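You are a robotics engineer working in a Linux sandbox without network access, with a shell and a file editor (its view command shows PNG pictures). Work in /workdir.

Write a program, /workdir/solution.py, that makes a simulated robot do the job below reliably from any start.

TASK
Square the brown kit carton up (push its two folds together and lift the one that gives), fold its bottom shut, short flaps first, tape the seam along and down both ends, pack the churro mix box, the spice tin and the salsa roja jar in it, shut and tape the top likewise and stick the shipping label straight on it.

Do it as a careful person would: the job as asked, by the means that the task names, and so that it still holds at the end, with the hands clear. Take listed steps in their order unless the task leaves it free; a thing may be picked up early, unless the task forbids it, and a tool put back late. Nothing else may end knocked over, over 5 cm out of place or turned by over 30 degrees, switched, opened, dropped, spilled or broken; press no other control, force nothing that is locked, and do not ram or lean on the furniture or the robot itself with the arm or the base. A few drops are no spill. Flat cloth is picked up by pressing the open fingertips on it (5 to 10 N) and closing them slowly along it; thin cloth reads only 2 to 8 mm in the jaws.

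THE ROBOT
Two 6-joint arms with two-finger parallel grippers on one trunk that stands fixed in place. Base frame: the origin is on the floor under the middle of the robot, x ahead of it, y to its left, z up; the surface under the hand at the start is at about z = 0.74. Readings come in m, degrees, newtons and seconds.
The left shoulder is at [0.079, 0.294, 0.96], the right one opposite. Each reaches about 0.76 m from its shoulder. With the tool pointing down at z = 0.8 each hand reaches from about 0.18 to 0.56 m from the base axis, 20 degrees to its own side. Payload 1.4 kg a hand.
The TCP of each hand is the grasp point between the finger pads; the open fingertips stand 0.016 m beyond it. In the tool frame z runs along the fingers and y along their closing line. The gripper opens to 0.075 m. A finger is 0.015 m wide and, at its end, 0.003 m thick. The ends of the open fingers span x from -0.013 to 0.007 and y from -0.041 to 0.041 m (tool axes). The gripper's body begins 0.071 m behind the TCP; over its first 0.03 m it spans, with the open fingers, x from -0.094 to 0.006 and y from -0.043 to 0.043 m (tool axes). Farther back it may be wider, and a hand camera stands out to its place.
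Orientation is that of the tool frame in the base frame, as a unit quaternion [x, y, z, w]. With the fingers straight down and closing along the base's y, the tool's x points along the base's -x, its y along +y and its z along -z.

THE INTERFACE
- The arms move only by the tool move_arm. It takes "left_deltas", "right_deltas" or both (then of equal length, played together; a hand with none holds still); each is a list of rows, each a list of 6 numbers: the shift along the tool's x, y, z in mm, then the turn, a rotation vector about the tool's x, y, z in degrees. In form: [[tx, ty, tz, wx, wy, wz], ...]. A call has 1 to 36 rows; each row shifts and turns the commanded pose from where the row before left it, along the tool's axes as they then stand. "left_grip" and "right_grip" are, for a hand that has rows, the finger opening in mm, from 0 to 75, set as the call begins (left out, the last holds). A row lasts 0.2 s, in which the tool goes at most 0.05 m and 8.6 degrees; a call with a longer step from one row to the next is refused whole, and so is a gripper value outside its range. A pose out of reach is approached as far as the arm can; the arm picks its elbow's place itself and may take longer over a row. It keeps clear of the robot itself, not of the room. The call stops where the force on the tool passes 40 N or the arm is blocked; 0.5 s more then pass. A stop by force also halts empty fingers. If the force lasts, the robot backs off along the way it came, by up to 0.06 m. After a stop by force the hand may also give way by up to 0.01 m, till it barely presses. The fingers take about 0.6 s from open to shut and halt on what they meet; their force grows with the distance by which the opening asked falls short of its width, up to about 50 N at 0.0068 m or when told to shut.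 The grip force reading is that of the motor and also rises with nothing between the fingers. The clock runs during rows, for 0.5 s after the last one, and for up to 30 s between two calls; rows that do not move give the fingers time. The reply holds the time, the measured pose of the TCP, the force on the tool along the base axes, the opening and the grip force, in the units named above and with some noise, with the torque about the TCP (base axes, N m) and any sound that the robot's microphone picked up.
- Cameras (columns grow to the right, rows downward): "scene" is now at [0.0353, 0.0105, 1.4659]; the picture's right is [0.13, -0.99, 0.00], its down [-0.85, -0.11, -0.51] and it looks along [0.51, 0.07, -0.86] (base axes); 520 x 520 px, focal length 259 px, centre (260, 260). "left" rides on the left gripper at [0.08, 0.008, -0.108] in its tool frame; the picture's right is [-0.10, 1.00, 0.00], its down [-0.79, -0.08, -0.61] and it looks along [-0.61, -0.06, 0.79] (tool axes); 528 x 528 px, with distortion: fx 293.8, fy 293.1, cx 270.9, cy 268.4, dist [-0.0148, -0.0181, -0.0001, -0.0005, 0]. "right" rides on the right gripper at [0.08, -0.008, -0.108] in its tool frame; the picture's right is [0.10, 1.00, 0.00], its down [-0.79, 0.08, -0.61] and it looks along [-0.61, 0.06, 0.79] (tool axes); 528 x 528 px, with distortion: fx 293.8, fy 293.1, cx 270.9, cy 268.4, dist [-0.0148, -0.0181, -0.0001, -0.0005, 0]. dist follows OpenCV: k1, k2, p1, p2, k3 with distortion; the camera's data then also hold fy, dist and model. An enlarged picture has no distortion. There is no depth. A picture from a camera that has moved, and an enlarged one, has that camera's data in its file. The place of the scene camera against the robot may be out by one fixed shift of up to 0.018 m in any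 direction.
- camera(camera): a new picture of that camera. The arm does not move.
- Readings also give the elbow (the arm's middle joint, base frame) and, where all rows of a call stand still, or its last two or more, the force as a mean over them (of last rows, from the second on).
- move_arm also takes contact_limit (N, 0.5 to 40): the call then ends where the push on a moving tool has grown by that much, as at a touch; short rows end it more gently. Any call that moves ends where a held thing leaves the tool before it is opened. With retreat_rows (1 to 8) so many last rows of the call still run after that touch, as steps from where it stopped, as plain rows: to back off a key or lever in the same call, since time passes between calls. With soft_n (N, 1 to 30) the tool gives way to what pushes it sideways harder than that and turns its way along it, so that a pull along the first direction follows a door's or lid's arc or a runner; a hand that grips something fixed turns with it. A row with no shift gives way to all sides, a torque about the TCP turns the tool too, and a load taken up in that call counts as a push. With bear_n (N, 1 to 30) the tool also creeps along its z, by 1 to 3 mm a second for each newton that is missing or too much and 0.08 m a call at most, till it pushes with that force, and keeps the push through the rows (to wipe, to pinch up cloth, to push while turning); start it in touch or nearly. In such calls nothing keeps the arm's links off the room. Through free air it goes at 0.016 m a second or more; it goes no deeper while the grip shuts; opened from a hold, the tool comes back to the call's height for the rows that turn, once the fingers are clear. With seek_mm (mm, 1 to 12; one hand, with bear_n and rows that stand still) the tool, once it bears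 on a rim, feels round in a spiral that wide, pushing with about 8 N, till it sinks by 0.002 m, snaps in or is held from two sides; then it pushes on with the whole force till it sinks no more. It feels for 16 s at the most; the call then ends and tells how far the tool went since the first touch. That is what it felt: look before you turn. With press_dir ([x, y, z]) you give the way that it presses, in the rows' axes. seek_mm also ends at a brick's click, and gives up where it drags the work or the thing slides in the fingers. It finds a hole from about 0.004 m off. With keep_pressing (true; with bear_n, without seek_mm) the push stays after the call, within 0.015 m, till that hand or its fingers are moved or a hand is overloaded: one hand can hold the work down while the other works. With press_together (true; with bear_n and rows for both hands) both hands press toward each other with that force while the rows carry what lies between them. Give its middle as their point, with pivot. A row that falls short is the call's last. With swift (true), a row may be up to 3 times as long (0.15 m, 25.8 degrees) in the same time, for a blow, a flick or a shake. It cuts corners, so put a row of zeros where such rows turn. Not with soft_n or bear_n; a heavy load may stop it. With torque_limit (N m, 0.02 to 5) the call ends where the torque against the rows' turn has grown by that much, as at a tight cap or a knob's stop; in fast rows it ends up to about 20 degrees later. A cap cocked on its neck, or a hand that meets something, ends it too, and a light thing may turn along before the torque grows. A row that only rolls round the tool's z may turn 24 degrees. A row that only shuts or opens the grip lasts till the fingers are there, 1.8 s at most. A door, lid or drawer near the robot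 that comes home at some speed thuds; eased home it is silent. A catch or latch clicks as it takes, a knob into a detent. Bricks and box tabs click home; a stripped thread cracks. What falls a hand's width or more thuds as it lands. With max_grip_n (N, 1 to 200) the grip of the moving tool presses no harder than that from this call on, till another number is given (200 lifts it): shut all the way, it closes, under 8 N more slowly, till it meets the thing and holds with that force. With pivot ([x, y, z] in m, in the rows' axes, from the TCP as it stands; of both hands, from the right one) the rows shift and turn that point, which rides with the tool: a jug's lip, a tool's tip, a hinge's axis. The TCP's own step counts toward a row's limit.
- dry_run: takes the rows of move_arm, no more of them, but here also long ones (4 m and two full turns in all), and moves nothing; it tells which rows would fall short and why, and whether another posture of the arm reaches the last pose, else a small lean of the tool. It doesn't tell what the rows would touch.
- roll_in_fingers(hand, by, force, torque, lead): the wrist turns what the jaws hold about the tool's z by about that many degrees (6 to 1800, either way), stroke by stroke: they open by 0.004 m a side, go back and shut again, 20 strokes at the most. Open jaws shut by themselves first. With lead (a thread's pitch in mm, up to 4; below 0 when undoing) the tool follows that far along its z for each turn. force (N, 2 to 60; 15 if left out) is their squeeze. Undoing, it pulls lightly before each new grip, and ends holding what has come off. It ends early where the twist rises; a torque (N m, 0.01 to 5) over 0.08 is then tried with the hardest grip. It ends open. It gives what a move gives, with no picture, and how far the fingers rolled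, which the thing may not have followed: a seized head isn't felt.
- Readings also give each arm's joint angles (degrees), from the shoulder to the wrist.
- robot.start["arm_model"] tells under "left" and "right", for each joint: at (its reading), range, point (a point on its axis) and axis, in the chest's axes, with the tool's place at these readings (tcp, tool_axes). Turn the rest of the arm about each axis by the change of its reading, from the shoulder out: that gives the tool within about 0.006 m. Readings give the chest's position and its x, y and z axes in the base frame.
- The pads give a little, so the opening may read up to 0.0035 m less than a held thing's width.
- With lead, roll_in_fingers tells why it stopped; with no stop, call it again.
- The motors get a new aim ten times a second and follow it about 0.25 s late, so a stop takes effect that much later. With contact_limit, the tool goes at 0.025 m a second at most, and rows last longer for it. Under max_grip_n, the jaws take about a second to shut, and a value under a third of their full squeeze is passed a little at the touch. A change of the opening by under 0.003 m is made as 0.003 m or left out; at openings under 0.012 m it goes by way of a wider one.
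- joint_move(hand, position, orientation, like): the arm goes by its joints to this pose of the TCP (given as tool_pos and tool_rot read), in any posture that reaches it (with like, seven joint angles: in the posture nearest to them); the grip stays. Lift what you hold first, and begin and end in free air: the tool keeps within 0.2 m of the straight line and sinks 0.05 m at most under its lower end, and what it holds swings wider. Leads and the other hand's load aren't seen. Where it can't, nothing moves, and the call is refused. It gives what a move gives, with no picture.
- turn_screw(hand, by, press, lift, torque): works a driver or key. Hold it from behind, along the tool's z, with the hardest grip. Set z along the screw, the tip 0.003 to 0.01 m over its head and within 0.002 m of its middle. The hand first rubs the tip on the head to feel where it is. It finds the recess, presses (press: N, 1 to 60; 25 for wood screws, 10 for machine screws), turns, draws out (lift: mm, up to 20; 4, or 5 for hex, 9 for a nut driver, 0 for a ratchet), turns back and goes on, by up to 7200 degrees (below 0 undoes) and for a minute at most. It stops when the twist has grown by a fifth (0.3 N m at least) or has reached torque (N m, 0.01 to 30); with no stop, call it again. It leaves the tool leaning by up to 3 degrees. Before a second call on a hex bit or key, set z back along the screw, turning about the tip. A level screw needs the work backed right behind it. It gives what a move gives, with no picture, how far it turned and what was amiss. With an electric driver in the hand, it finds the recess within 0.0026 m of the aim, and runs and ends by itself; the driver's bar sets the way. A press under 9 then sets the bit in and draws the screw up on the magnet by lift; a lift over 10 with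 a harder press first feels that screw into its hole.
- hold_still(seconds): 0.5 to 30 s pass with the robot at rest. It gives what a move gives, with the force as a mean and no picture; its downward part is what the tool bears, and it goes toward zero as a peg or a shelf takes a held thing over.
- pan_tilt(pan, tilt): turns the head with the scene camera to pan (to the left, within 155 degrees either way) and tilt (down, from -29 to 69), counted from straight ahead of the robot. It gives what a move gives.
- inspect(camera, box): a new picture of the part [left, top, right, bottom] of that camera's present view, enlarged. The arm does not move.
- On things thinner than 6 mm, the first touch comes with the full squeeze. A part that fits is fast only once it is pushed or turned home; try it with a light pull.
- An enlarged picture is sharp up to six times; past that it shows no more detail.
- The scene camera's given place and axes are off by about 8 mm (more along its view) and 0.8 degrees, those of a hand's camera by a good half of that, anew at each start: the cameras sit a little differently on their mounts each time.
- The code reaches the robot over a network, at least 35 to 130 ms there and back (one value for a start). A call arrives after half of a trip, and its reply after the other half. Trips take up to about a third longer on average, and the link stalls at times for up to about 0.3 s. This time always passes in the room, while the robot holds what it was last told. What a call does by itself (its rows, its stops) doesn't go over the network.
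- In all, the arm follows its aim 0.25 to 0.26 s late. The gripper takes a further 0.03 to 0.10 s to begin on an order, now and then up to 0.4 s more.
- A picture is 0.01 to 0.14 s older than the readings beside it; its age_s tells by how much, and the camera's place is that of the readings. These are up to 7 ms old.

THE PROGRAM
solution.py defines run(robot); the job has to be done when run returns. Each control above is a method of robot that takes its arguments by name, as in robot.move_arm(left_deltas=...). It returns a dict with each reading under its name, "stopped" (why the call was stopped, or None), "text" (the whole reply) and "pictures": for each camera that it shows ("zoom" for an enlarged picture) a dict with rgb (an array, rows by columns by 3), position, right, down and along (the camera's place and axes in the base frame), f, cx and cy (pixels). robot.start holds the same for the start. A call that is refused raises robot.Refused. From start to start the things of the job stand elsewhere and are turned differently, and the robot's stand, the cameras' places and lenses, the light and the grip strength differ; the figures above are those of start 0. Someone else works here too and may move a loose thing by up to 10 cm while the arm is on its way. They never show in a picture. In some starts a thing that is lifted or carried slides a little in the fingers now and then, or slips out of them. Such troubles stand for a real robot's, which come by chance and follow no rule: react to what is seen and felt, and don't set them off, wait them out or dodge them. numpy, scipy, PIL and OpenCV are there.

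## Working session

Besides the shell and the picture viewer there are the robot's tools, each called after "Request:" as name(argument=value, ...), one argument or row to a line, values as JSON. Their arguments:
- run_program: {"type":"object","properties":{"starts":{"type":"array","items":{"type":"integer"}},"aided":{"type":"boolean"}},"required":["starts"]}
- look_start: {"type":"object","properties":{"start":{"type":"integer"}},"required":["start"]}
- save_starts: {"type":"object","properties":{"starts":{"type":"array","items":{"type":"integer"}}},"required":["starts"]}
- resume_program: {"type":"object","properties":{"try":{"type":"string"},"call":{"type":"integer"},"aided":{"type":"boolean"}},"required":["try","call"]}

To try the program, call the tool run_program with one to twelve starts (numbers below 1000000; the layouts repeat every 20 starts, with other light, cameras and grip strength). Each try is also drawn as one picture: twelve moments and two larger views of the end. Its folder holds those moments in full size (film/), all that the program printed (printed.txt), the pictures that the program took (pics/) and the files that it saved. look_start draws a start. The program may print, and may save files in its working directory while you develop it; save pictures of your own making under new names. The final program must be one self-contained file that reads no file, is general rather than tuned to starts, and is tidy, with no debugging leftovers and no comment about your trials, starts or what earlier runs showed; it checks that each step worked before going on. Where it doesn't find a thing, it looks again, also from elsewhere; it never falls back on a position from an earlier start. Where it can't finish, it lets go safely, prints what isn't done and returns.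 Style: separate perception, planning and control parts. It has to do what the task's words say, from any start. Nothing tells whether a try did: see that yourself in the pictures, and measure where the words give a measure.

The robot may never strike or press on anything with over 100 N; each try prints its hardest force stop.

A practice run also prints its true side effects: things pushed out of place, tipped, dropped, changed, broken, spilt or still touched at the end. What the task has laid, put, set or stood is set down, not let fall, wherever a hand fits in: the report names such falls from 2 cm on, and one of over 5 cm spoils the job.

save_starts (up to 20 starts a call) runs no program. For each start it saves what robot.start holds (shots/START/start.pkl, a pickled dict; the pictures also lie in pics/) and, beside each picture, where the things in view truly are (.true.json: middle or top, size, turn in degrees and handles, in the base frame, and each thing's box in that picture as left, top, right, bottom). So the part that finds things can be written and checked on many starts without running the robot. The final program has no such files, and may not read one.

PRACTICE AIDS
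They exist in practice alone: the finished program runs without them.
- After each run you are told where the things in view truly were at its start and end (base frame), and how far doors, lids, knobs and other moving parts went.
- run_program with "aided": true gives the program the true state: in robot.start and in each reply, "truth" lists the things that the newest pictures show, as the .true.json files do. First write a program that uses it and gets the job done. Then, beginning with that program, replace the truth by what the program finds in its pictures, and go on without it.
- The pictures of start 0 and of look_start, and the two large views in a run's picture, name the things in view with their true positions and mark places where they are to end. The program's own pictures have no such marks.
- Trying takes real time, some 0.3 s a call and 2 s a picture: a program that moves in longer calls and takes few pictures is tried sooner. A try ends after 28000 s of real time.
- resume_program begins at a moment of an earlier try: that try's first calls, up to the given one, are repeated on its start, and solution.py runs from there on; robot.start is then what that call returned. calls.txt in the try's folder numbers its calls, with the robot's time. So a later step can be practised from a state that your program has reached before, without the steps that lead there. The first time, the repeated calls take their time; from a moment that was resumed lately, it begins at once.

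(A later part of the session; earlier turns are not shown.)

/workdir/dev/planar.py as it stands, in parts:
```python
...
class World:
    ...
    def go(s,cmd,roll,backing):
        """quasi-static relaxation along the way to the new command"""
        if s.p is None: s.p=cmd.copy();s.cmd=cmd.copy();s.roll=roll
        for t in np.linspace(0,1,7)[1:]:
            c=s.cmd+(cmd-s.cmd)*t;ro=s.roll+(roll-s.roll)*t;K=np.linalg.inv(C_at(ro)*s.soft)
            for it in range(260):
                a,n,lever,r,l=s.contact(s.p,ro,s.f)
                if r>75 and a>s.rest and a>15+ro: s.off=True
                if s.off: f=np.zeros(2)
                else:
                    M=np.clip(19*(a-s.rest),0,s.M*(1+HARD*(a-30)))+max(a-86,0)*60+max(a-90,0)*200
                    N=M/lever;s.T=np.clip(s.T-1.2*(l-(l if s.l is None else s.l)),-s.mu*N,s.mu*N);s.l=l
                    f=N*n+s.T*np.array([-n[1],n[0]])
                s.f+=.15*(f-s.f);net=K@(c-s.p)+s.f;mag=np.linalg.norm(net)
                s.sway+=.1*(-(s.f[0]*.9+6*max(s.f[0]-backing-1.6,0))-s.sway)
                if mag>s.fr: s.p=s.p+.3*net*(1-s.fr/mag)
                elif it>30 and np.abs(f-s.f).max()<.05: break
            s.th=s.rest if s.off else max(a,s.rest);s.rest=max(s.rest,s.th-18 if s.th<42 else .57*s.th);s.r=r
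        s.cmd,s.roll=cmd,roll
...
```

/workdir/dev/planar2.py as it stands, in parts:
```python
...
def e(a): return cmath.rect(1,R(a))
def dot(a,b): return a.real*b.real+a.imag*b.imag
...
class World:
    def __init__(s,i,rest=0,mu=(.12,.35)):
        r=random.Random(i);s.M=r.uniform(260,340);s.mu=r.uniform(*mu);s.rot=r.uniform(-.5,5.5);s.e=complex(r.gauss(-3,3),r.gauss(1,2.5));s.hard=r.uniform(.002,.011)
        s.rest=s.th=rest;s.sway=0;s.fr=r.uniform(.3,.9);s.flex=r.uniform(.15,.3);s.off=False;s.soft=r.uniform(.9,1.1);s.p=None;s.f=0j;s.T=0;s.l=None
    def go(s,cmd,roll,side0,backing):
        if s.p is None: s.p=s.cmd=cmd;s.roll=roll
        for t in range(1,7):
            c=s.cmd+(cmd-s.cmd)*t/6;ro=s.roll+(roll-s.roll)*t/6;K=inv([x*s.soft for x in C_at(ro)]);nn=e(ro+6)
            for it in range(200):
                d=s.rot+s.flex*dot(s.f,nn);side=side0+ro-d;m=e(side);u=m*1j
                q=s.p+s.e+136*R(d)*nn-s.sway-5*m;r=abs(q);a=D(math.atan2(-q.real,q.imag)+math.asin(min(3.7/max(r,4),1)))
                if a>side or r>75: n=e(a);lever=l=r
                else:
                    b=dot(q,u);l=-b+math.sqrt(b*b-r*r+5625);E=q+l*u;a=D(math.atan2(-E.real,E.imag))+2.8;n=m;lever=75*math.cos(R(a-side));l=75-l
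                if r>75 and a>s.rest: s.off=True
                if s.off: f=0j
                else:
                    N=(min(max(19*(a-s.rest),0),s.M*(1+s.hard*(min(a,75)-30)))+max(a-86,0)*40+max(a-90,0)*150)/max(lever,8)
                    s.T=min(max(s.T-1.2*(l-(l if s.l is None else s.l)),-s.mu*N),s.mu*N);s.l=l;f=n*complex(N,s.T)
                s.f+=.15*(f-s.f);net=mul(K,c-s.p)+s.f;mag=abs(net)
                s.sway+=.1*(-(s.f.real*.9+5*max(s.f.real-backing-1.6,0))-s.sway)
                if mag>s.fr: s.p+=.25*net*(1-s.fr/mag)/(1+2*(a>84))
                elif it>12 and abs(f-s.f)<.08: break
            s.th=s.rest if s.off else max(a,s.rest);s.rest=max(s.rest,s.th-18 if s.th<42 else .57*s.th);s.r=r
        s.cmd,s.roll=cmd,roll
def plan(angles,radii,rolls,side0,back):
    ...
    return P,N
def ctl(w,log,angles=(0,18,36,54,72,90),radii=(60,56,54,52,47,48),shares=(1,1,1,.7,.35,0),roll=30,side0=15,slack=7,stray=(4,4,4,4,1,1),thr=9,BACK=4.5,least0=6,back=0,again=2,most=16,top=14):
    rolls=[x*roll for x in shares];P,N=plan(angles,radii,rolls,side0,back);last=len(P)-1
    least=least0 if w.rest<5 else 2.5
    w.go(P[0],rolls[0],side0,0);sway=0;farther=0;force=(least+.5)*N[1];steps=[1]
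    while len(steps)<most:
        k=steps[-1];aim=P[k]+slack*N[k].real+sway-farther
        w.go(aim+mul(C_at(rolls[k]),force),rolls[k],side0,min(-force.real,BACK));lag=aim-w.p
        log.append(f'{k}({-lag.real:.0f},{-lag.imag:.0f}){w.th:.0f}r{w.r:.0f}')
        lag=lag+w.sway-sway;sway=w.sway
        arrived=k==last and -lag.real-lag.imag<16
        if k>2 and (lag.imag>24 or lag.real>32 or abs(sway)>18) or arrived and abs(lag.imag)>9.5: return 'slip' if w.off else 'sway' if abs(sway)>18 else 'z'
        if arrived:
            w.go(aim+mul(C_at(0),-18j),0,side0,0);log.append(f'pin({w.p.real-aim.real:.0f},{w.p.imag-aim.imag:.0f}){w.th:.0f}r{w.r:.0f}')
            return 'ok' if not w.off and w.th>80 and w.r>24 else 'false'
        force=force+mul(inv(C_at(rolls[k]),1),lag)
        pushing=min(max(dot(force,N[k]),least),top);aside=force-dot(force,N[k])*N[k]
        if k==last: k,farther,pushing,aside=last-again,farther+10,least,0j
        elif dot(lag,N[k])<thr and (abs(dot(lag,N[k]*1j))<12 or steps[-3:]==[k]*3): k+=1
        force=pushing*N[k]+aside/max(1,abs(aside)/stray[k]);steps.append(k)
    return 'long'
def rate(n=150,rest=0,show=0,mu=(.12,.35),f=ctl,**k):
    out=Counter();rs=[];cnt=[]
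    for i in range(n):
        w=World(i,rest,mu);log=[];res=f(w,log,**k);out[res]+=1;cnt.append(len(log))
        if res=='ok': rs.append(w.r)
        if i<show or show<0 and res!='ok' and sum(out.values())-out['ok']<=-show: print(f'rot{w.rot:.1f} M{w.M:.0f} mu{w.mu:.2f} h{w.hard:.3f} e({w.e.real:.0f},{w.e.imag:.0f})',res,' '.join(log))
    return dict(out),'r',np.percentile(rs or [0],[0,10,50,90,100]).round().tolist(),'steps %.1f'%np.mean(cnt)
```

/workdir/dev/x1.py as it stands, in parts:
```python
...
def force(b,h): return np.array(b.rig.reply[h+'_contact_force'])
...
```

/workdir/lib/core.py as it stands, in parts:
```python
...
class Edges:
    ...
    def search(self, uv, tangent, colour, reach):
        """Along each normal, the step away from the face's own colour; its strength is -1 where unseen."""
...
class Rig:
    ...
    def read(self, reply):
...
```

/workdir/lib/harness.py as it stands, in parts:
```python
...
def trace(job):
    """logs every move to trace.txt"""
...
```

```bash
cd /workdir && python - <<'E'
s=open('dev/planar2.py').read()
s=s.replace("s.sway+=.1*(-(s.f.real*.9+5*max(s.f.real-backing-1.6,0))-s.sway)","x=bk-s.f.real;s.sway+=.04*(2*x+4*math.copysign(max(abs(x)-2,0),x)-s.sway)")
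s=s.replace("nn=e(ro+6)","nn=e(ro+6);bk=s.bk+(backing-s.bk)*t/6").replace("s.cmd,s.roll=cmd,roll","s.cmd,s.roll,s.bk=cmd,roll,backing").replace("s.T=0;s.l=None","s.T=0;s.l=None;s.bk=0")
s=s.replace("elif it>12 and","elif it>30 and").replace("s.hard=r.uniform(.002,.011)","s.hard=r.uniform(-.003,.009)")
s=s.replace("min(-force.real,BACK));lag","min(-(force if mode==0 else dot(force,N[k])*N[k]*mode).real,BACK));lag").replace("top=14):","top=14,mode=0):")
open('dev/planar2.py','w').write(s)
E
cat > /tmp/p4.py <<'E'
import sys;sys.path.insert(0,'dev')
from planar2 import *
print('old',rate(show=-4))
print('055',rate(radii=(60,56,54,55,56,53),stray=(4,4,4,4,4,4),show=-3))
A=dict(roll=36,side0=19)
B=dict(angles=(0,18,36,54,66,78,90),shares=(1,1,1,1,.7,.35,0),again=3,**A)
for radii in ((60,56,54,54,52,50,48),(60,56,54,54,54,52,50)):
  for back in (0,8):
    for stray in ((4,4,4,4,2.5,2,1),(4,4,4,4,4,3,2)):
      print(radii,back,stray,rate(radii=radii,back=back,stray=stray,mode=1,BACK=5.5,**B))
E
time python /tmp/p4.py
```

```text
rot4.3 M310 mu0.29 h0.008 e(2,-0) slip 1(-10,-10)24r53 2(-5,-7)33r52 3(6,3)33r49 4(17,6)30r31 4(21,4)31r30 4(21,4)32r30 4(21,3)33r30 4(21,3)33r29 4(21,2)33r28 5(-15,-43)18r77
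rot3.9 M337 mu0.12 h-0.003 e(2,7) sway 1(-6,-9)15r61 2(2,-3)22r61 3(5,3)32r58 4(16,0)27r33 4(23,-0)27r32 4(23,-1)28r32 5(30,-9)16r6
rot4.1 M332 mu0.28 h0.005 e(-1,-0) slip 1(-6,-8)20r56 2(-2,-5)32r54 3(7,4)33r52 4(16,7)30r33 4(22,5)32r32 4(22,4)33r31 4(22,3)33r30 4(21,2)34r30 4(21,2)34r29 5(-19,-44)17r85
rot-0.4 M337 mu0.15 h-0.002 e(-1,1) slip 1(-3,-5)26r54 2(-1,-5)41r54 3(10,6)42r53 3(-33,-26)37r99
old ({'ok': 117, 'slip': 21, 'sway': 11, 'false': 1}, 'r', [36.0, 44.0, 52.0, 58.0, 65.0], 'steps 6.8')
rot-0.4 M337 mu0.15 h-0.002 e(-1,1) slip 1(-3,-5)26r54 2(-1,-5)41r54 3(11,4)42r54 3(-40,-32)37r110
rot0.7 M320 mu0.17 h0.006 e(-4,0) slip 1(-6,-8)31r53 2(-1,-6)40r53 3(12,4)42r54 3(-40,-29)35r111
rot0.5 M290 mu0.17 h0.005 e(0,-1) slip 1(-10,-10)33r50 2(-4,-9)42r50 3(11,2)41r50 3(-15,-4)66r73 3(-15,-6)66r68 4(17,1)49r32 4(-33,-31)38r120
055 ({'ok': 138, 'slip': 12}, 'r', [47.0, 50.0, 56.0, 67.0, 73.0], 'steps 6.0')
(60, 56, 54, 54, 52, 50, 48) 0 (4, 4, 4, 4, 2.5, 2, 1) ({'ok': 141, 'sway': 9}, 'r', [40.0, 49.0, 54.0, 61.0, 70.0], 'steps 7.3')
(60, 56, 54, 54, 52, 50, 48) 0 (4, 4, 4, 4, 4, 3, 2) ({'ok': 142, 'sway': 8}, 'r', [41.0, 49.0, 55.0, 61.0, 70.0], 'steps 7.2')
(60, 56, 54, 54, 52, 50, 48) 8 (4, 4, 4, 4, 2.5, 2, 1) ({'ok': 142, 'sway': 2, 'slip': 5, 'z': 1}, 'r', [41.0, 48.0, 54.0, 62.0, 72.0], 'steps 7.3')
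(60, 56, 54, 54, 52, 50, 48) 8 (4, 4, 4, 4, 4, 3, 2) ({'ok': 140, 'slip': 7, 'sway': 2, 'z': 1}, 'r', [34.0, 46.0, 54.0, 62.0, 72.0], 'steps 7.3')
(60, 56, 54, 54, 54, 52, 50) 0 (4, 4, 4, 4, 2.5, 2, 1) ({'ok': 146, 'sway': 4}, 'r', [43.0, 50.0, 55.0, 64.0, 70.0], 'steps 7.3')
(60, 56, 54, 54, 54, 52, 50) 0 (4, 4, 4, 4, 4, 3, 2) ({'ok': 144, 'sway': 3, 'slip': 3}, 'r', [46.0, 51.0, 56.0, 64.0, 70.0], 'steps 7.2')
(60, 56, 54, 54, 54, 52, 50) 8 (4, 4, 4, 4, 2.5, 2, 1) ({'ok': 136, 'slip': 12, 'sway': 2}, 'r', [45.0, 49.0, 56.0, 64.0, 72.0], 'steps 7.0')
(60, 56, 54, 54, 54, 52, 50) 8 (4, 4, 4, 4, 4, 3, 2) ({'ok': 133, 'slip': 15, 'sway': 2}, 'r', [39.0, 48.0, 56.0, 63.0, 72.0], 'steps 7.0')
real	0m41.435s
user	0m41.310s
sys	0m0.057s
```

```bash
cd /workdir && sed -i 's/s.rot=r.uniform(-.5,5.5);s.e=complex(r.gauss(-3,3),r.gauss(1,2.5))/s.rot=r.uniform(-1,6.5);s.e=complex(r.gauss(-2.5,3.5),r.gauss(1,3))/' dev/planar2.py && cat > /tmp/p5.py <<'E'
import sys,time;sys.path.insert(0,'dev')
from planar2 import *
from multiprocessing import Pool
def kw(x):
    return dict(angles=(0,18,36,x['a3'],x['a4'],x['a5'],90),radii=(60,56,54,x['r3'],x['r4'],x['r5'],x['r6']),shares=(1,1,1,1,x['s4'],x['s5'],0),roll=36,side0=19,
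      stray=(4,4,4,x['t3'],x['t4'],x['t5'],x['t6']),slack=x['slack'],thr=x['thr'],BACK=x['BACK'],least0=x['least'],back=x['back'],mode=x['mode'],again=3,most=18)
def ev(x):
    k=kw(x);a=rate(110,0,**k)[0];b=rate(50,25,**k)[0];return a.get('ok',0)+b.get('ok',0)-a.get('false',0)-b.get('false',0),a,b
x=dict(a3=54,a4=66,a5=78,r3=54,r4=54,r5=52,r6=50,s4=.7,s5=.35,t3=4,t4=2.5,t5=2,t6=1,slack=7,thr=9,BACK=5.5,least=6,back=0,mode=1)
sd=dict(a3=3,a4=3,a5=2,r3=2,r4=2,r5=2,r6=2,s4=.15,s5=.15,t3=1,t4=.8,t5=.7,t6=.6,slack=4,thr=2,BACK=1,least=1,back=3,mode=.15)
r=np.random.default_rng(0);t=time.time()
with Pool(2) as p:
    print('start',ev(x),'old',rate(110),rate(50,25),flush=True)
    while time.time()-t<500:
        xs=[{k:(max(v+r.normal()*sd[k]*.8,.01)) for k,v in x.items()} for _ in range(20)]
        for y in xs: y['s4']=min(y['s4'],1)
        res=p.map(ev,xs);o=np.argsort([-q[0] for q in res])[:6];x={k:float(np.mean([xs[i][k] for i in o])) for k in x}
        print(np.mean([q[0] for q in res]),res[o[0]],{k:round(v,1) for k,v in x.items()},flush=True)
    print(ev(x))
E
python /tmp/p5.py
```

```text
start (150, {'ok': 102, 'sway': 6, 'slip': 2}, {'ok': 48, 'sway': 2}) old ({'ok': 73, 'slip': 28, 'sway': 9}, 'r', [39.0, 46.0, 52.0, 59.0, 67.0], 'steps 6.8') ({'ok': 40, 'slip': 6, 'sway': 4}, 'r', [40.0, 44.0, 52.0, 58.0, 63.0], 'steps 8.5')
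143.2 (155, {'ok': 107, 'sway': 3}, {'ok': 48, 'sway': 1, 'long': 1}) {'a3': 54.5, 'a4': 64.8, 'a5': 77.7, 'r3': 53.7, 'r4': 53.7, 'r5': 53.7, 'r6': 49.2, 's4': 0.7, 's5': 0.3, 't3': 4.0, 't4': 2.2, 't5': 1.9, 't6': 0.8, 'slack': 6.9, 'thr': 8.9, 'BACK': 5.4, 'least': 5.8, 'back': 0.8, 'mode': 1.0}
143.35 (154, {'ok': 106, 'sway': 4}, {'ok': 48, 'slip': 1, 'sway': 1}) {'a3': 56.6, 'a4': 64.6, 'a5': 77.8, 'r3': 52.3, 'r4': 54.3, 'r5': 54.2, 'r6': 50.3, 's4': 0.7, 's5': 0.2, 't3': 3.5, 't4': 2.4, 't5': 1.7, 't6': 1.0, 'slack': 7.4, 'thr': 9.4, 'BACK': 5.4, 'least': 5.6, 'back': 2.3, 'mode': 0.9}
147.3 (154, {'ok': 105, 'sway': 4, 'slip': 1}, {'ok': 49, 'sway': 1}) {'a3': 56.3, 'a4': 64.3, 'a5': 77.0, 'r3': 52.9, 'r4': 54.5, 'r5': 54.8, 'r6': 50.2, 's4': 0.8, 's5': 0.3, 't3': 3.6, 't4': 2.1, 't5': 1.9, 't6': 1.5, 'slack': 6.3, 'thr': 9.5, 'BACK': 5.5, 'least': 5.7, 'back': 2.1, 'mode': 0.9}
148.7 (156, {'ok': 107, 'sway': 1, 'slip': 2}, {'ok': 49, 'long': 1}) {'a3': 57.0, 'a4': 63.9, 'a5': 77.4, 'r3': 51.9, 'r4': 54.5, 'r5': 56.2, 'r6': 50.3, 's4': 0.8, 's5': 0.3, 't3': 3.8, 't4': 2.4, 't5': 2.1, 't6': 1.6, 'slack': 5.9, 'thr': 8.0, 'BACK': 5.6, 'least': 5.5, 'back': 2.3, 'mode': 0.9}
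144.55 (154, {'ok': 105, 'sway': 2, 'slip': 3}, {'ok': 49, 'sway': 1}) {'a3': 57.2, 'a4': 63.3, 'a5': 77.8, 'r3': 51.6, 'r4': 53.7, 'r5': 57.2, 'r6': 49.8, 's4': 0.9, 's5': 0.3, 't3': 3.4, 't4': 1.9, 't5': 1.9, 't6': 1.3, 'slack': 8.5, 'thr': 7.8, 'BACK': 5.5, 'least': 5.3, 'back': 2.7, 'mode': 1.0}
148.25 (158, {'ok': 109, 'slip': 1}, {'ok': 49, 'long': 1}) {'a3': 56.6, 'a4': 65.2, 'a5': 77.7, 'r3': 51.3, 'r4': 52.9, 'r5': 56.4, 'r6': 50.8, 's4': 0.8, 's5': 0.3, 't3': 3.0, 't4': 2.0, 't5': 1.7, 't6': 1.5, 'slack': 9.4, 'thr': 7.6, 'BACK': 6.0, 'least': 5.0, 'back': 3.4, 'mode': 1.1}
152.45 (157, {'ok': 108, 'sway': 1, 'slip': 1}, {'ok': 49, 'slip': 1}) {'a3': 55.1, 'a4': 64.1, 'a5': 76.7, 'r3': 51.9, 'r4': 52.4, 'r5': 56.6, 'r6': 51.7, 's4': 0.8, 's5': 0.3, 't3': 3.2, 't4': 1.9, 't5': 1.6, 't6': 1.1, 'slack': 8.8, 'thr': 7.8, 'BACK': 6.0, 'least': 5.0, 'back': 3.9, 'mode': 1.1}
151.2 (159, {'ok': 109, 'z': 1}, {'ok': 50}) {'a3': 54.1, 'a4': 65.8, 'a5': 76.4, 'r3': 50.7, 'r4': 52.3, 'r5': 57.0, 'r6': 52.6, 's4': 0.8, 's5': 0.3, 't3': 3.1, 't4': 1.6, 't5': 1.6, 't6': 1.0, 'slack': 10.8, 'thr': 6.7, 'BACK': 6.3, 'least': 4.9, 'back': 4.9, 'mode': 1.0}
150.85 (159, {'ok': 110}, {'ok': 49, 'slip': 1}) {'a3': 52.9, 'a4': 66.0, 'a5': 76.8, 'r3': 51.0, 'r4': 52.2, 'r5': 57.4, 'r6': 53.7, 's4': 0.8, 's5': 0.2, 't3': 3.2, 't4': 1.6, 't5': 1.5, 't6': 1.4, 'slack': 12.3, 'thr': 6.0, 'BACK': 6.7, 'least': 4.8, 'back': 2.7, 'mode': 1.1}
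(159, {'ok': 109, 'slip': 1}, {'ok': 50})
```

```bash
cd /workdir; cat > /tmp/p2.py <<'E'
import re,glob,sys
for f in sorted(glob.glob('runs/06[3]_start*/trace.txt')+glob.glob('runs/059_start*/trace.txt')):
    L=open(f).read().splitlines();seqs=[];cur=None
    for l in L:
        if 'shut_long_flaps/grip' in l and ' w30' in l or 'shut_long_flaps/grip' in l and ' w29' in l: cur=[];seqs.append(cur)
        elif cur is not None and 'fold/stroke' in l: 
            m=re.search(r'L\S* lag\[(.*?)\].*R\S* lag\[(.*?)\].*c\d+ \[(.*?)\]',l)
            if m: cur.append((m[1].split()[1:],m[3].split(),l))
        elif cur: cur=None
    for s in seqs:
        if not s: continue
        top='792]' in s[0][2] or '791]' in s[0][2] or '793]' in s[0][2]
        print(f.split('/')[1][:11].ljust(11),'T' if top else 'B',' '.join(f"({a[0]},{a[1]}){fl[2 if top else 0]}" for a,fl,_ in s[1:11]))
E
python /tmp/p2.py
cat > /tmp/p4.py <<'E'
import sys;sys.path.insert(0,'dev')
from planar2 import *
B=dict(angles=(0,18,36,54,66,78,90),again=3,roll=36,side0=19,mode=1,most=18)
for k in (dict(slack=11,thr=7,least0=5,BACK=6.5),dict(slack=9,thr=7,least0=5.5,BACK=6),dict(slack=7,thr=9,least0=6,BACK=6),dict(slack=11,thr=7,least0=5,BACK=4.5)):
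  for radii in ((60,56,54,51,53,56,53),(60,56,54,52,53,54,52)):
    kk=dict(radii=radii,stray=(4,4,4,3,1.6,1.5,1.3),shares=(1,1,1,1,.8,.3,0),**B,**k)
    print(k,radii,rate(250,**kk),rate(80,25,**kk)[0],rate(60,45,**kk)[0])
E
python /tmp/p4.py
```

```text
059_start10 B (3,-7)18 (-2,-10)32 (-12,-0)40 (-9,-5)68 (-7,2)78
059_start10 B (9,-10)53 (5,-10)53 (3,-8)56 (-3,-2)67 (0,4)78
059_start10 B (8,-10)53 (6,-12)53 (3,-8)55 (-1,-2)67 (0,5)77
059_start10 T (4,-9)19 (-0,-9)34 (-6,-6)48 (-7,-2)62 (-4,3)74
059_start10 T (11,-10)50 (7,-10)50 (3,-7)54 (1,-2)65 (-2,5)74
059_start13 B (3,-7)18 (-1,-9)33 (-7,1)46 (-6,-2)68 (-2,1)82
059_start13 T (4,-8)19 (0,-7)32 (-7,-3)46 (-8,2)59 (-4,5)74
059_start14 B (2,-9)20 (-3,-10)33 (-6,-0)48 (-6,-0)66 (-3,3)80
059_start14 T (4,-8)19 (-0,-8)33 (-7,-4)48 (-7,-2)64 (-5,3)75
059_start16 B (0,-7)19 (-4,-7)32 (-10,2)44 (-8,-4)71 (-7,3)82
059_start16 T (2,-6)19 (-0,-6)34 (-7,-3)48 (-8,-0)64 (-4,2)81
059_start20 B (2,-6)18 (-3,-7)32 (-14,1)40 (-3,-5)55 (-8,0)66 (-5,3)82
059_start27 B (4,-9)19 (-1,-8)31 (-10,-0)42 (-9,-4)70 (-8,2)82
059_start27 T (6,-6)19 (0,-5)32 (-6,-2)46 (-6,0)62 (-3,6)74
059_start31 B (5,-9)17 (1,-8)30 (-12,-2)37 (-2,-4)50 (-5,-0)63 (-0,3)78
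059_start5  B (4,-9)18 (-1,-9)31 (-9,1)40 (-5,-5)68 (-4,1)79
059_start5  T (4,-6)16 (-0,-5)29 (-3,-3)46 (-4,-1)62 (-1,1)77
059_start5  T (13,-8)53 (8,-9)53 (6,-6)55 (0,-3)66 (1,2)76
059_start6  B (3,-7)16 (-1,-4)29 (-12,-1)37 (-3,-0)46 (-3,-0)64 (-1,3)79
059_start8  B (3,-7)18 (-1,-8)31 (-10,3)41 (-1,-3)52 (-4,1)65 (-2,4)78
059_start8  T (4,-6)18 (-1,-6)32 (-5,-4)49 (-6,-1)63 (-5,4)75
059_start9  B (1,-10)17 (-1,-8)32 (-10,1)40 (-8,-2)65 (-4,1)80
059_start9  T (4,-5)16 (-1,-4)30 (-4,-2)46 (-5,-1)61 (-4,6)70
063_start10 B (2,-9)17 (-1,-9)32 (-10,1)41 (-5,-1)65 (-2,3)79
063_start10 T (2,-9)18 (-1,-8)33 (-7,-6)47 (-8,-2)61 (-5,4)73
063_start13 B (3,-8)18 (1,-8)32 (-13,-2)39 (0,-5)54 (-5,0)65 (-2,3)80
063_start13 T (4,-8)18 (0,-7)33 (-6,-3)47 (-6,-2)65 (-3,2)79
063_start20 B (1,-8)18 (-2,-7)31 (-13,4)38 (-4,-2)50 (-6,1)65 (-3,2)82
063_start20 B (9,-9)53 (3,-10)53 (2,-6)56 (-1,-1)69 (-1,5)79
063_start20 B (9,-12)53 (7,-13)53 (2,-9)58 (-1,-3)70 (-0,5)80
063_start20 T (5,-5)18 (1,-4)31 (-5,-1)46 (-4,-1)65 (-1,4)77
063_start24 B (2,-7)16 (-1,-4)28 (-12,0)36 (-2,-4)50 (-5,-2)67 (-2,3)79
063_start24 T (4,-6)16 (-2,-3)28 (-3,-3)46 (-6,2)58 (-4,6)71
063_start32 B (4,-9)17 (1,-8)31 (-10,-1)39 (-9,-3)64 (-5,1)78
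063_start32 T (3,-6)16 (-2,-4)29 (-6,-2)45 (-6,0)61 (-2,4)74
063_start35 B (1,-9)18 (-1,-9)32 (-6,2)43 (-5,-2)66 (-1,2)80
063_start35 T (4,-8)17 (2,-8)32 (-5,-4)46 (-5,-2)63 (-2,4)73
063_start38 B (5,-9)18 (-1,-9)31 (-14,-1)38 (-3,-3)49 (-5,1)64 (-3,3)79
063_start38 T (6,-7)18 (1,-5)31 (-4,-1)46 (-3,-1)64 (0,4)76
063_start39 B (4,-8)18 (-2,-8)31 (-10,-1)42 (-9,-3)67 (-6,2)80
063_start39 T (5,-7)15 (2,-6)30 (-5,-2)43 (-5,1)61 (-0,4)76
063_start5  B (3,-8)18 (-0,-7)30 (-14,-0)37 (-1,-3)50 (-4,2)63 (1,4)77
063_start5  T (2,-6)14 (-1,-5)29 (-8,-3)43 (-7,-1)59 (-3,4)70
063_start6  B (2,-6)17 (-3,-6)30 (-12,1)39 (-1,-5)54 (-5,0)65 (-3,3)80
063_start6  T (4,-10)16 (0,-8)30 (-7,-2)41 (-7,1)58 (-2,5)72
{'slack': 11, 'thr': 7, 'least0': 5, 'BACK': 6.5} (60, 56, 54, 51, 53, 56, 53) ({'ok': 242, 'sway': 5, 'slip': 3}, 'r', [38.0, 51.0, 57.0, 63.0, 73.0], 'steps 8.0') {'ok': 78, 'sway': 2} {'ok': 51, 'z': 8, 'false': 1}
{'slack': 11, 'thr': 7, 'least0': 5, 'BACK': 6.5} (60, 56, 54, 52, 53, 54, 52) ({'ok': 238, 'sway': 7, 'slip': 4, 'long': 1}, 'r', [36.0, 51.0, 57.0, 63.0, 72.0], 'steps 8.1') {'ok': 78, 'sway': 2} {'ok': 54, 'z': 5, 'long': 1}
{'slack': 9, 'thr': 7, 'least0': 5.5, 'BACK': 6} (60, 56, 54, 51, 53, 56, 53) ({'ok': 242, 'sway': 6, 'slip': 2}, 'r', [39.0, 50.0, 56.0, 64.0, 74.0], 'steps 7.9') {'ok': 78, 'sway': 2} {'ok': 50, 'z': 9, 'false': 1}
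{'slack': 9, 'thr': 7, 'least0': 5.5, 'BACK': 6} (60, 56, 54, 52, 53, 54, 52) ({'ok': 241, 'sway': 6, 'slip': 3}, 'r', [37.0, 49.0, 56.0, 63.0, 71.0], 'steps 7.9') {'ok': 78, 'sway': 2} {'ok': 54, 'z': 5, 'long': 1}
{'slack': 7, 'thr': 9, 'least0': 6, 'BACK': 6} (60, 56, 54, 51, 53, 56, 53) ({'ok': 238, 'sway': 8, 'slip': 4}, 'r', [37.0, 47.0, 54.0, 65.0, 72.0], 'steps 7.5') {'ok': 77, 'slip': 1, 'sway': 2} {'ok': 56, 'z': 4}
{'slack': 7, 'thr': 9, 'least0': 6, 'BACK': 6} (60, 56, 54, 52, 53, 54, 52) ({'ok': 232, 'sway': 14, 'slip': 4}, 'r', [35.0, 48.0, 54.0, 64.0, 71.0], 'steps 7.5') {'ok': 78, 'sway': 2} {'ok': 59, 'z': 1}
{'slack': 11, 'thr': 7, 'least0': 5, 'BACK': 4.5} (60, 56, 54, 51, 53, 56, 53) ({'ok': 242, 'sway': 5, 'slip': 3}, 'r', [38.0, 51.0, 57.0, 63.0, 73.0], 'steps 8.0') {'ok': 78, 'sway': 2} {'ok': 51, 'z': 8, 'false': 1}
{'slack': 11, 'thr': 7, 'least0': 5, 'BACK': 4.5} (60, 56, 54, 52, 53, 54, 52) ({'ok': 238, 'sway': 7, 'slip': 4, 'long': 1}, 'r', [36.0, 51.0, 57.0, 63.0, 72.0], 'steps 8.1') {'ok': 78, 'sway': 2} {'ok': 54, 'z': 5, 'long': 1}
```

```bash
cd /workdir; wc -l src/*.py
```

```text
   121 src/00_geometry.py
   140 src/10_arm.py
   150 src/20_things.py
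   303 src/30_vision.py
   176 src/35_find.py
   114 src/40_calibration.py
   173 src/50_room.py
   137 src/52_handling.py
   454 src/54_carton.py
   122 src/56_packing.py
    89 src/58_places.py
   320 src/60_rig.py
   260 src/70_bench.py
   107 src/75_roller.py
   653 src/80_job.py
    16 src/90_run.py
  3335 total
```

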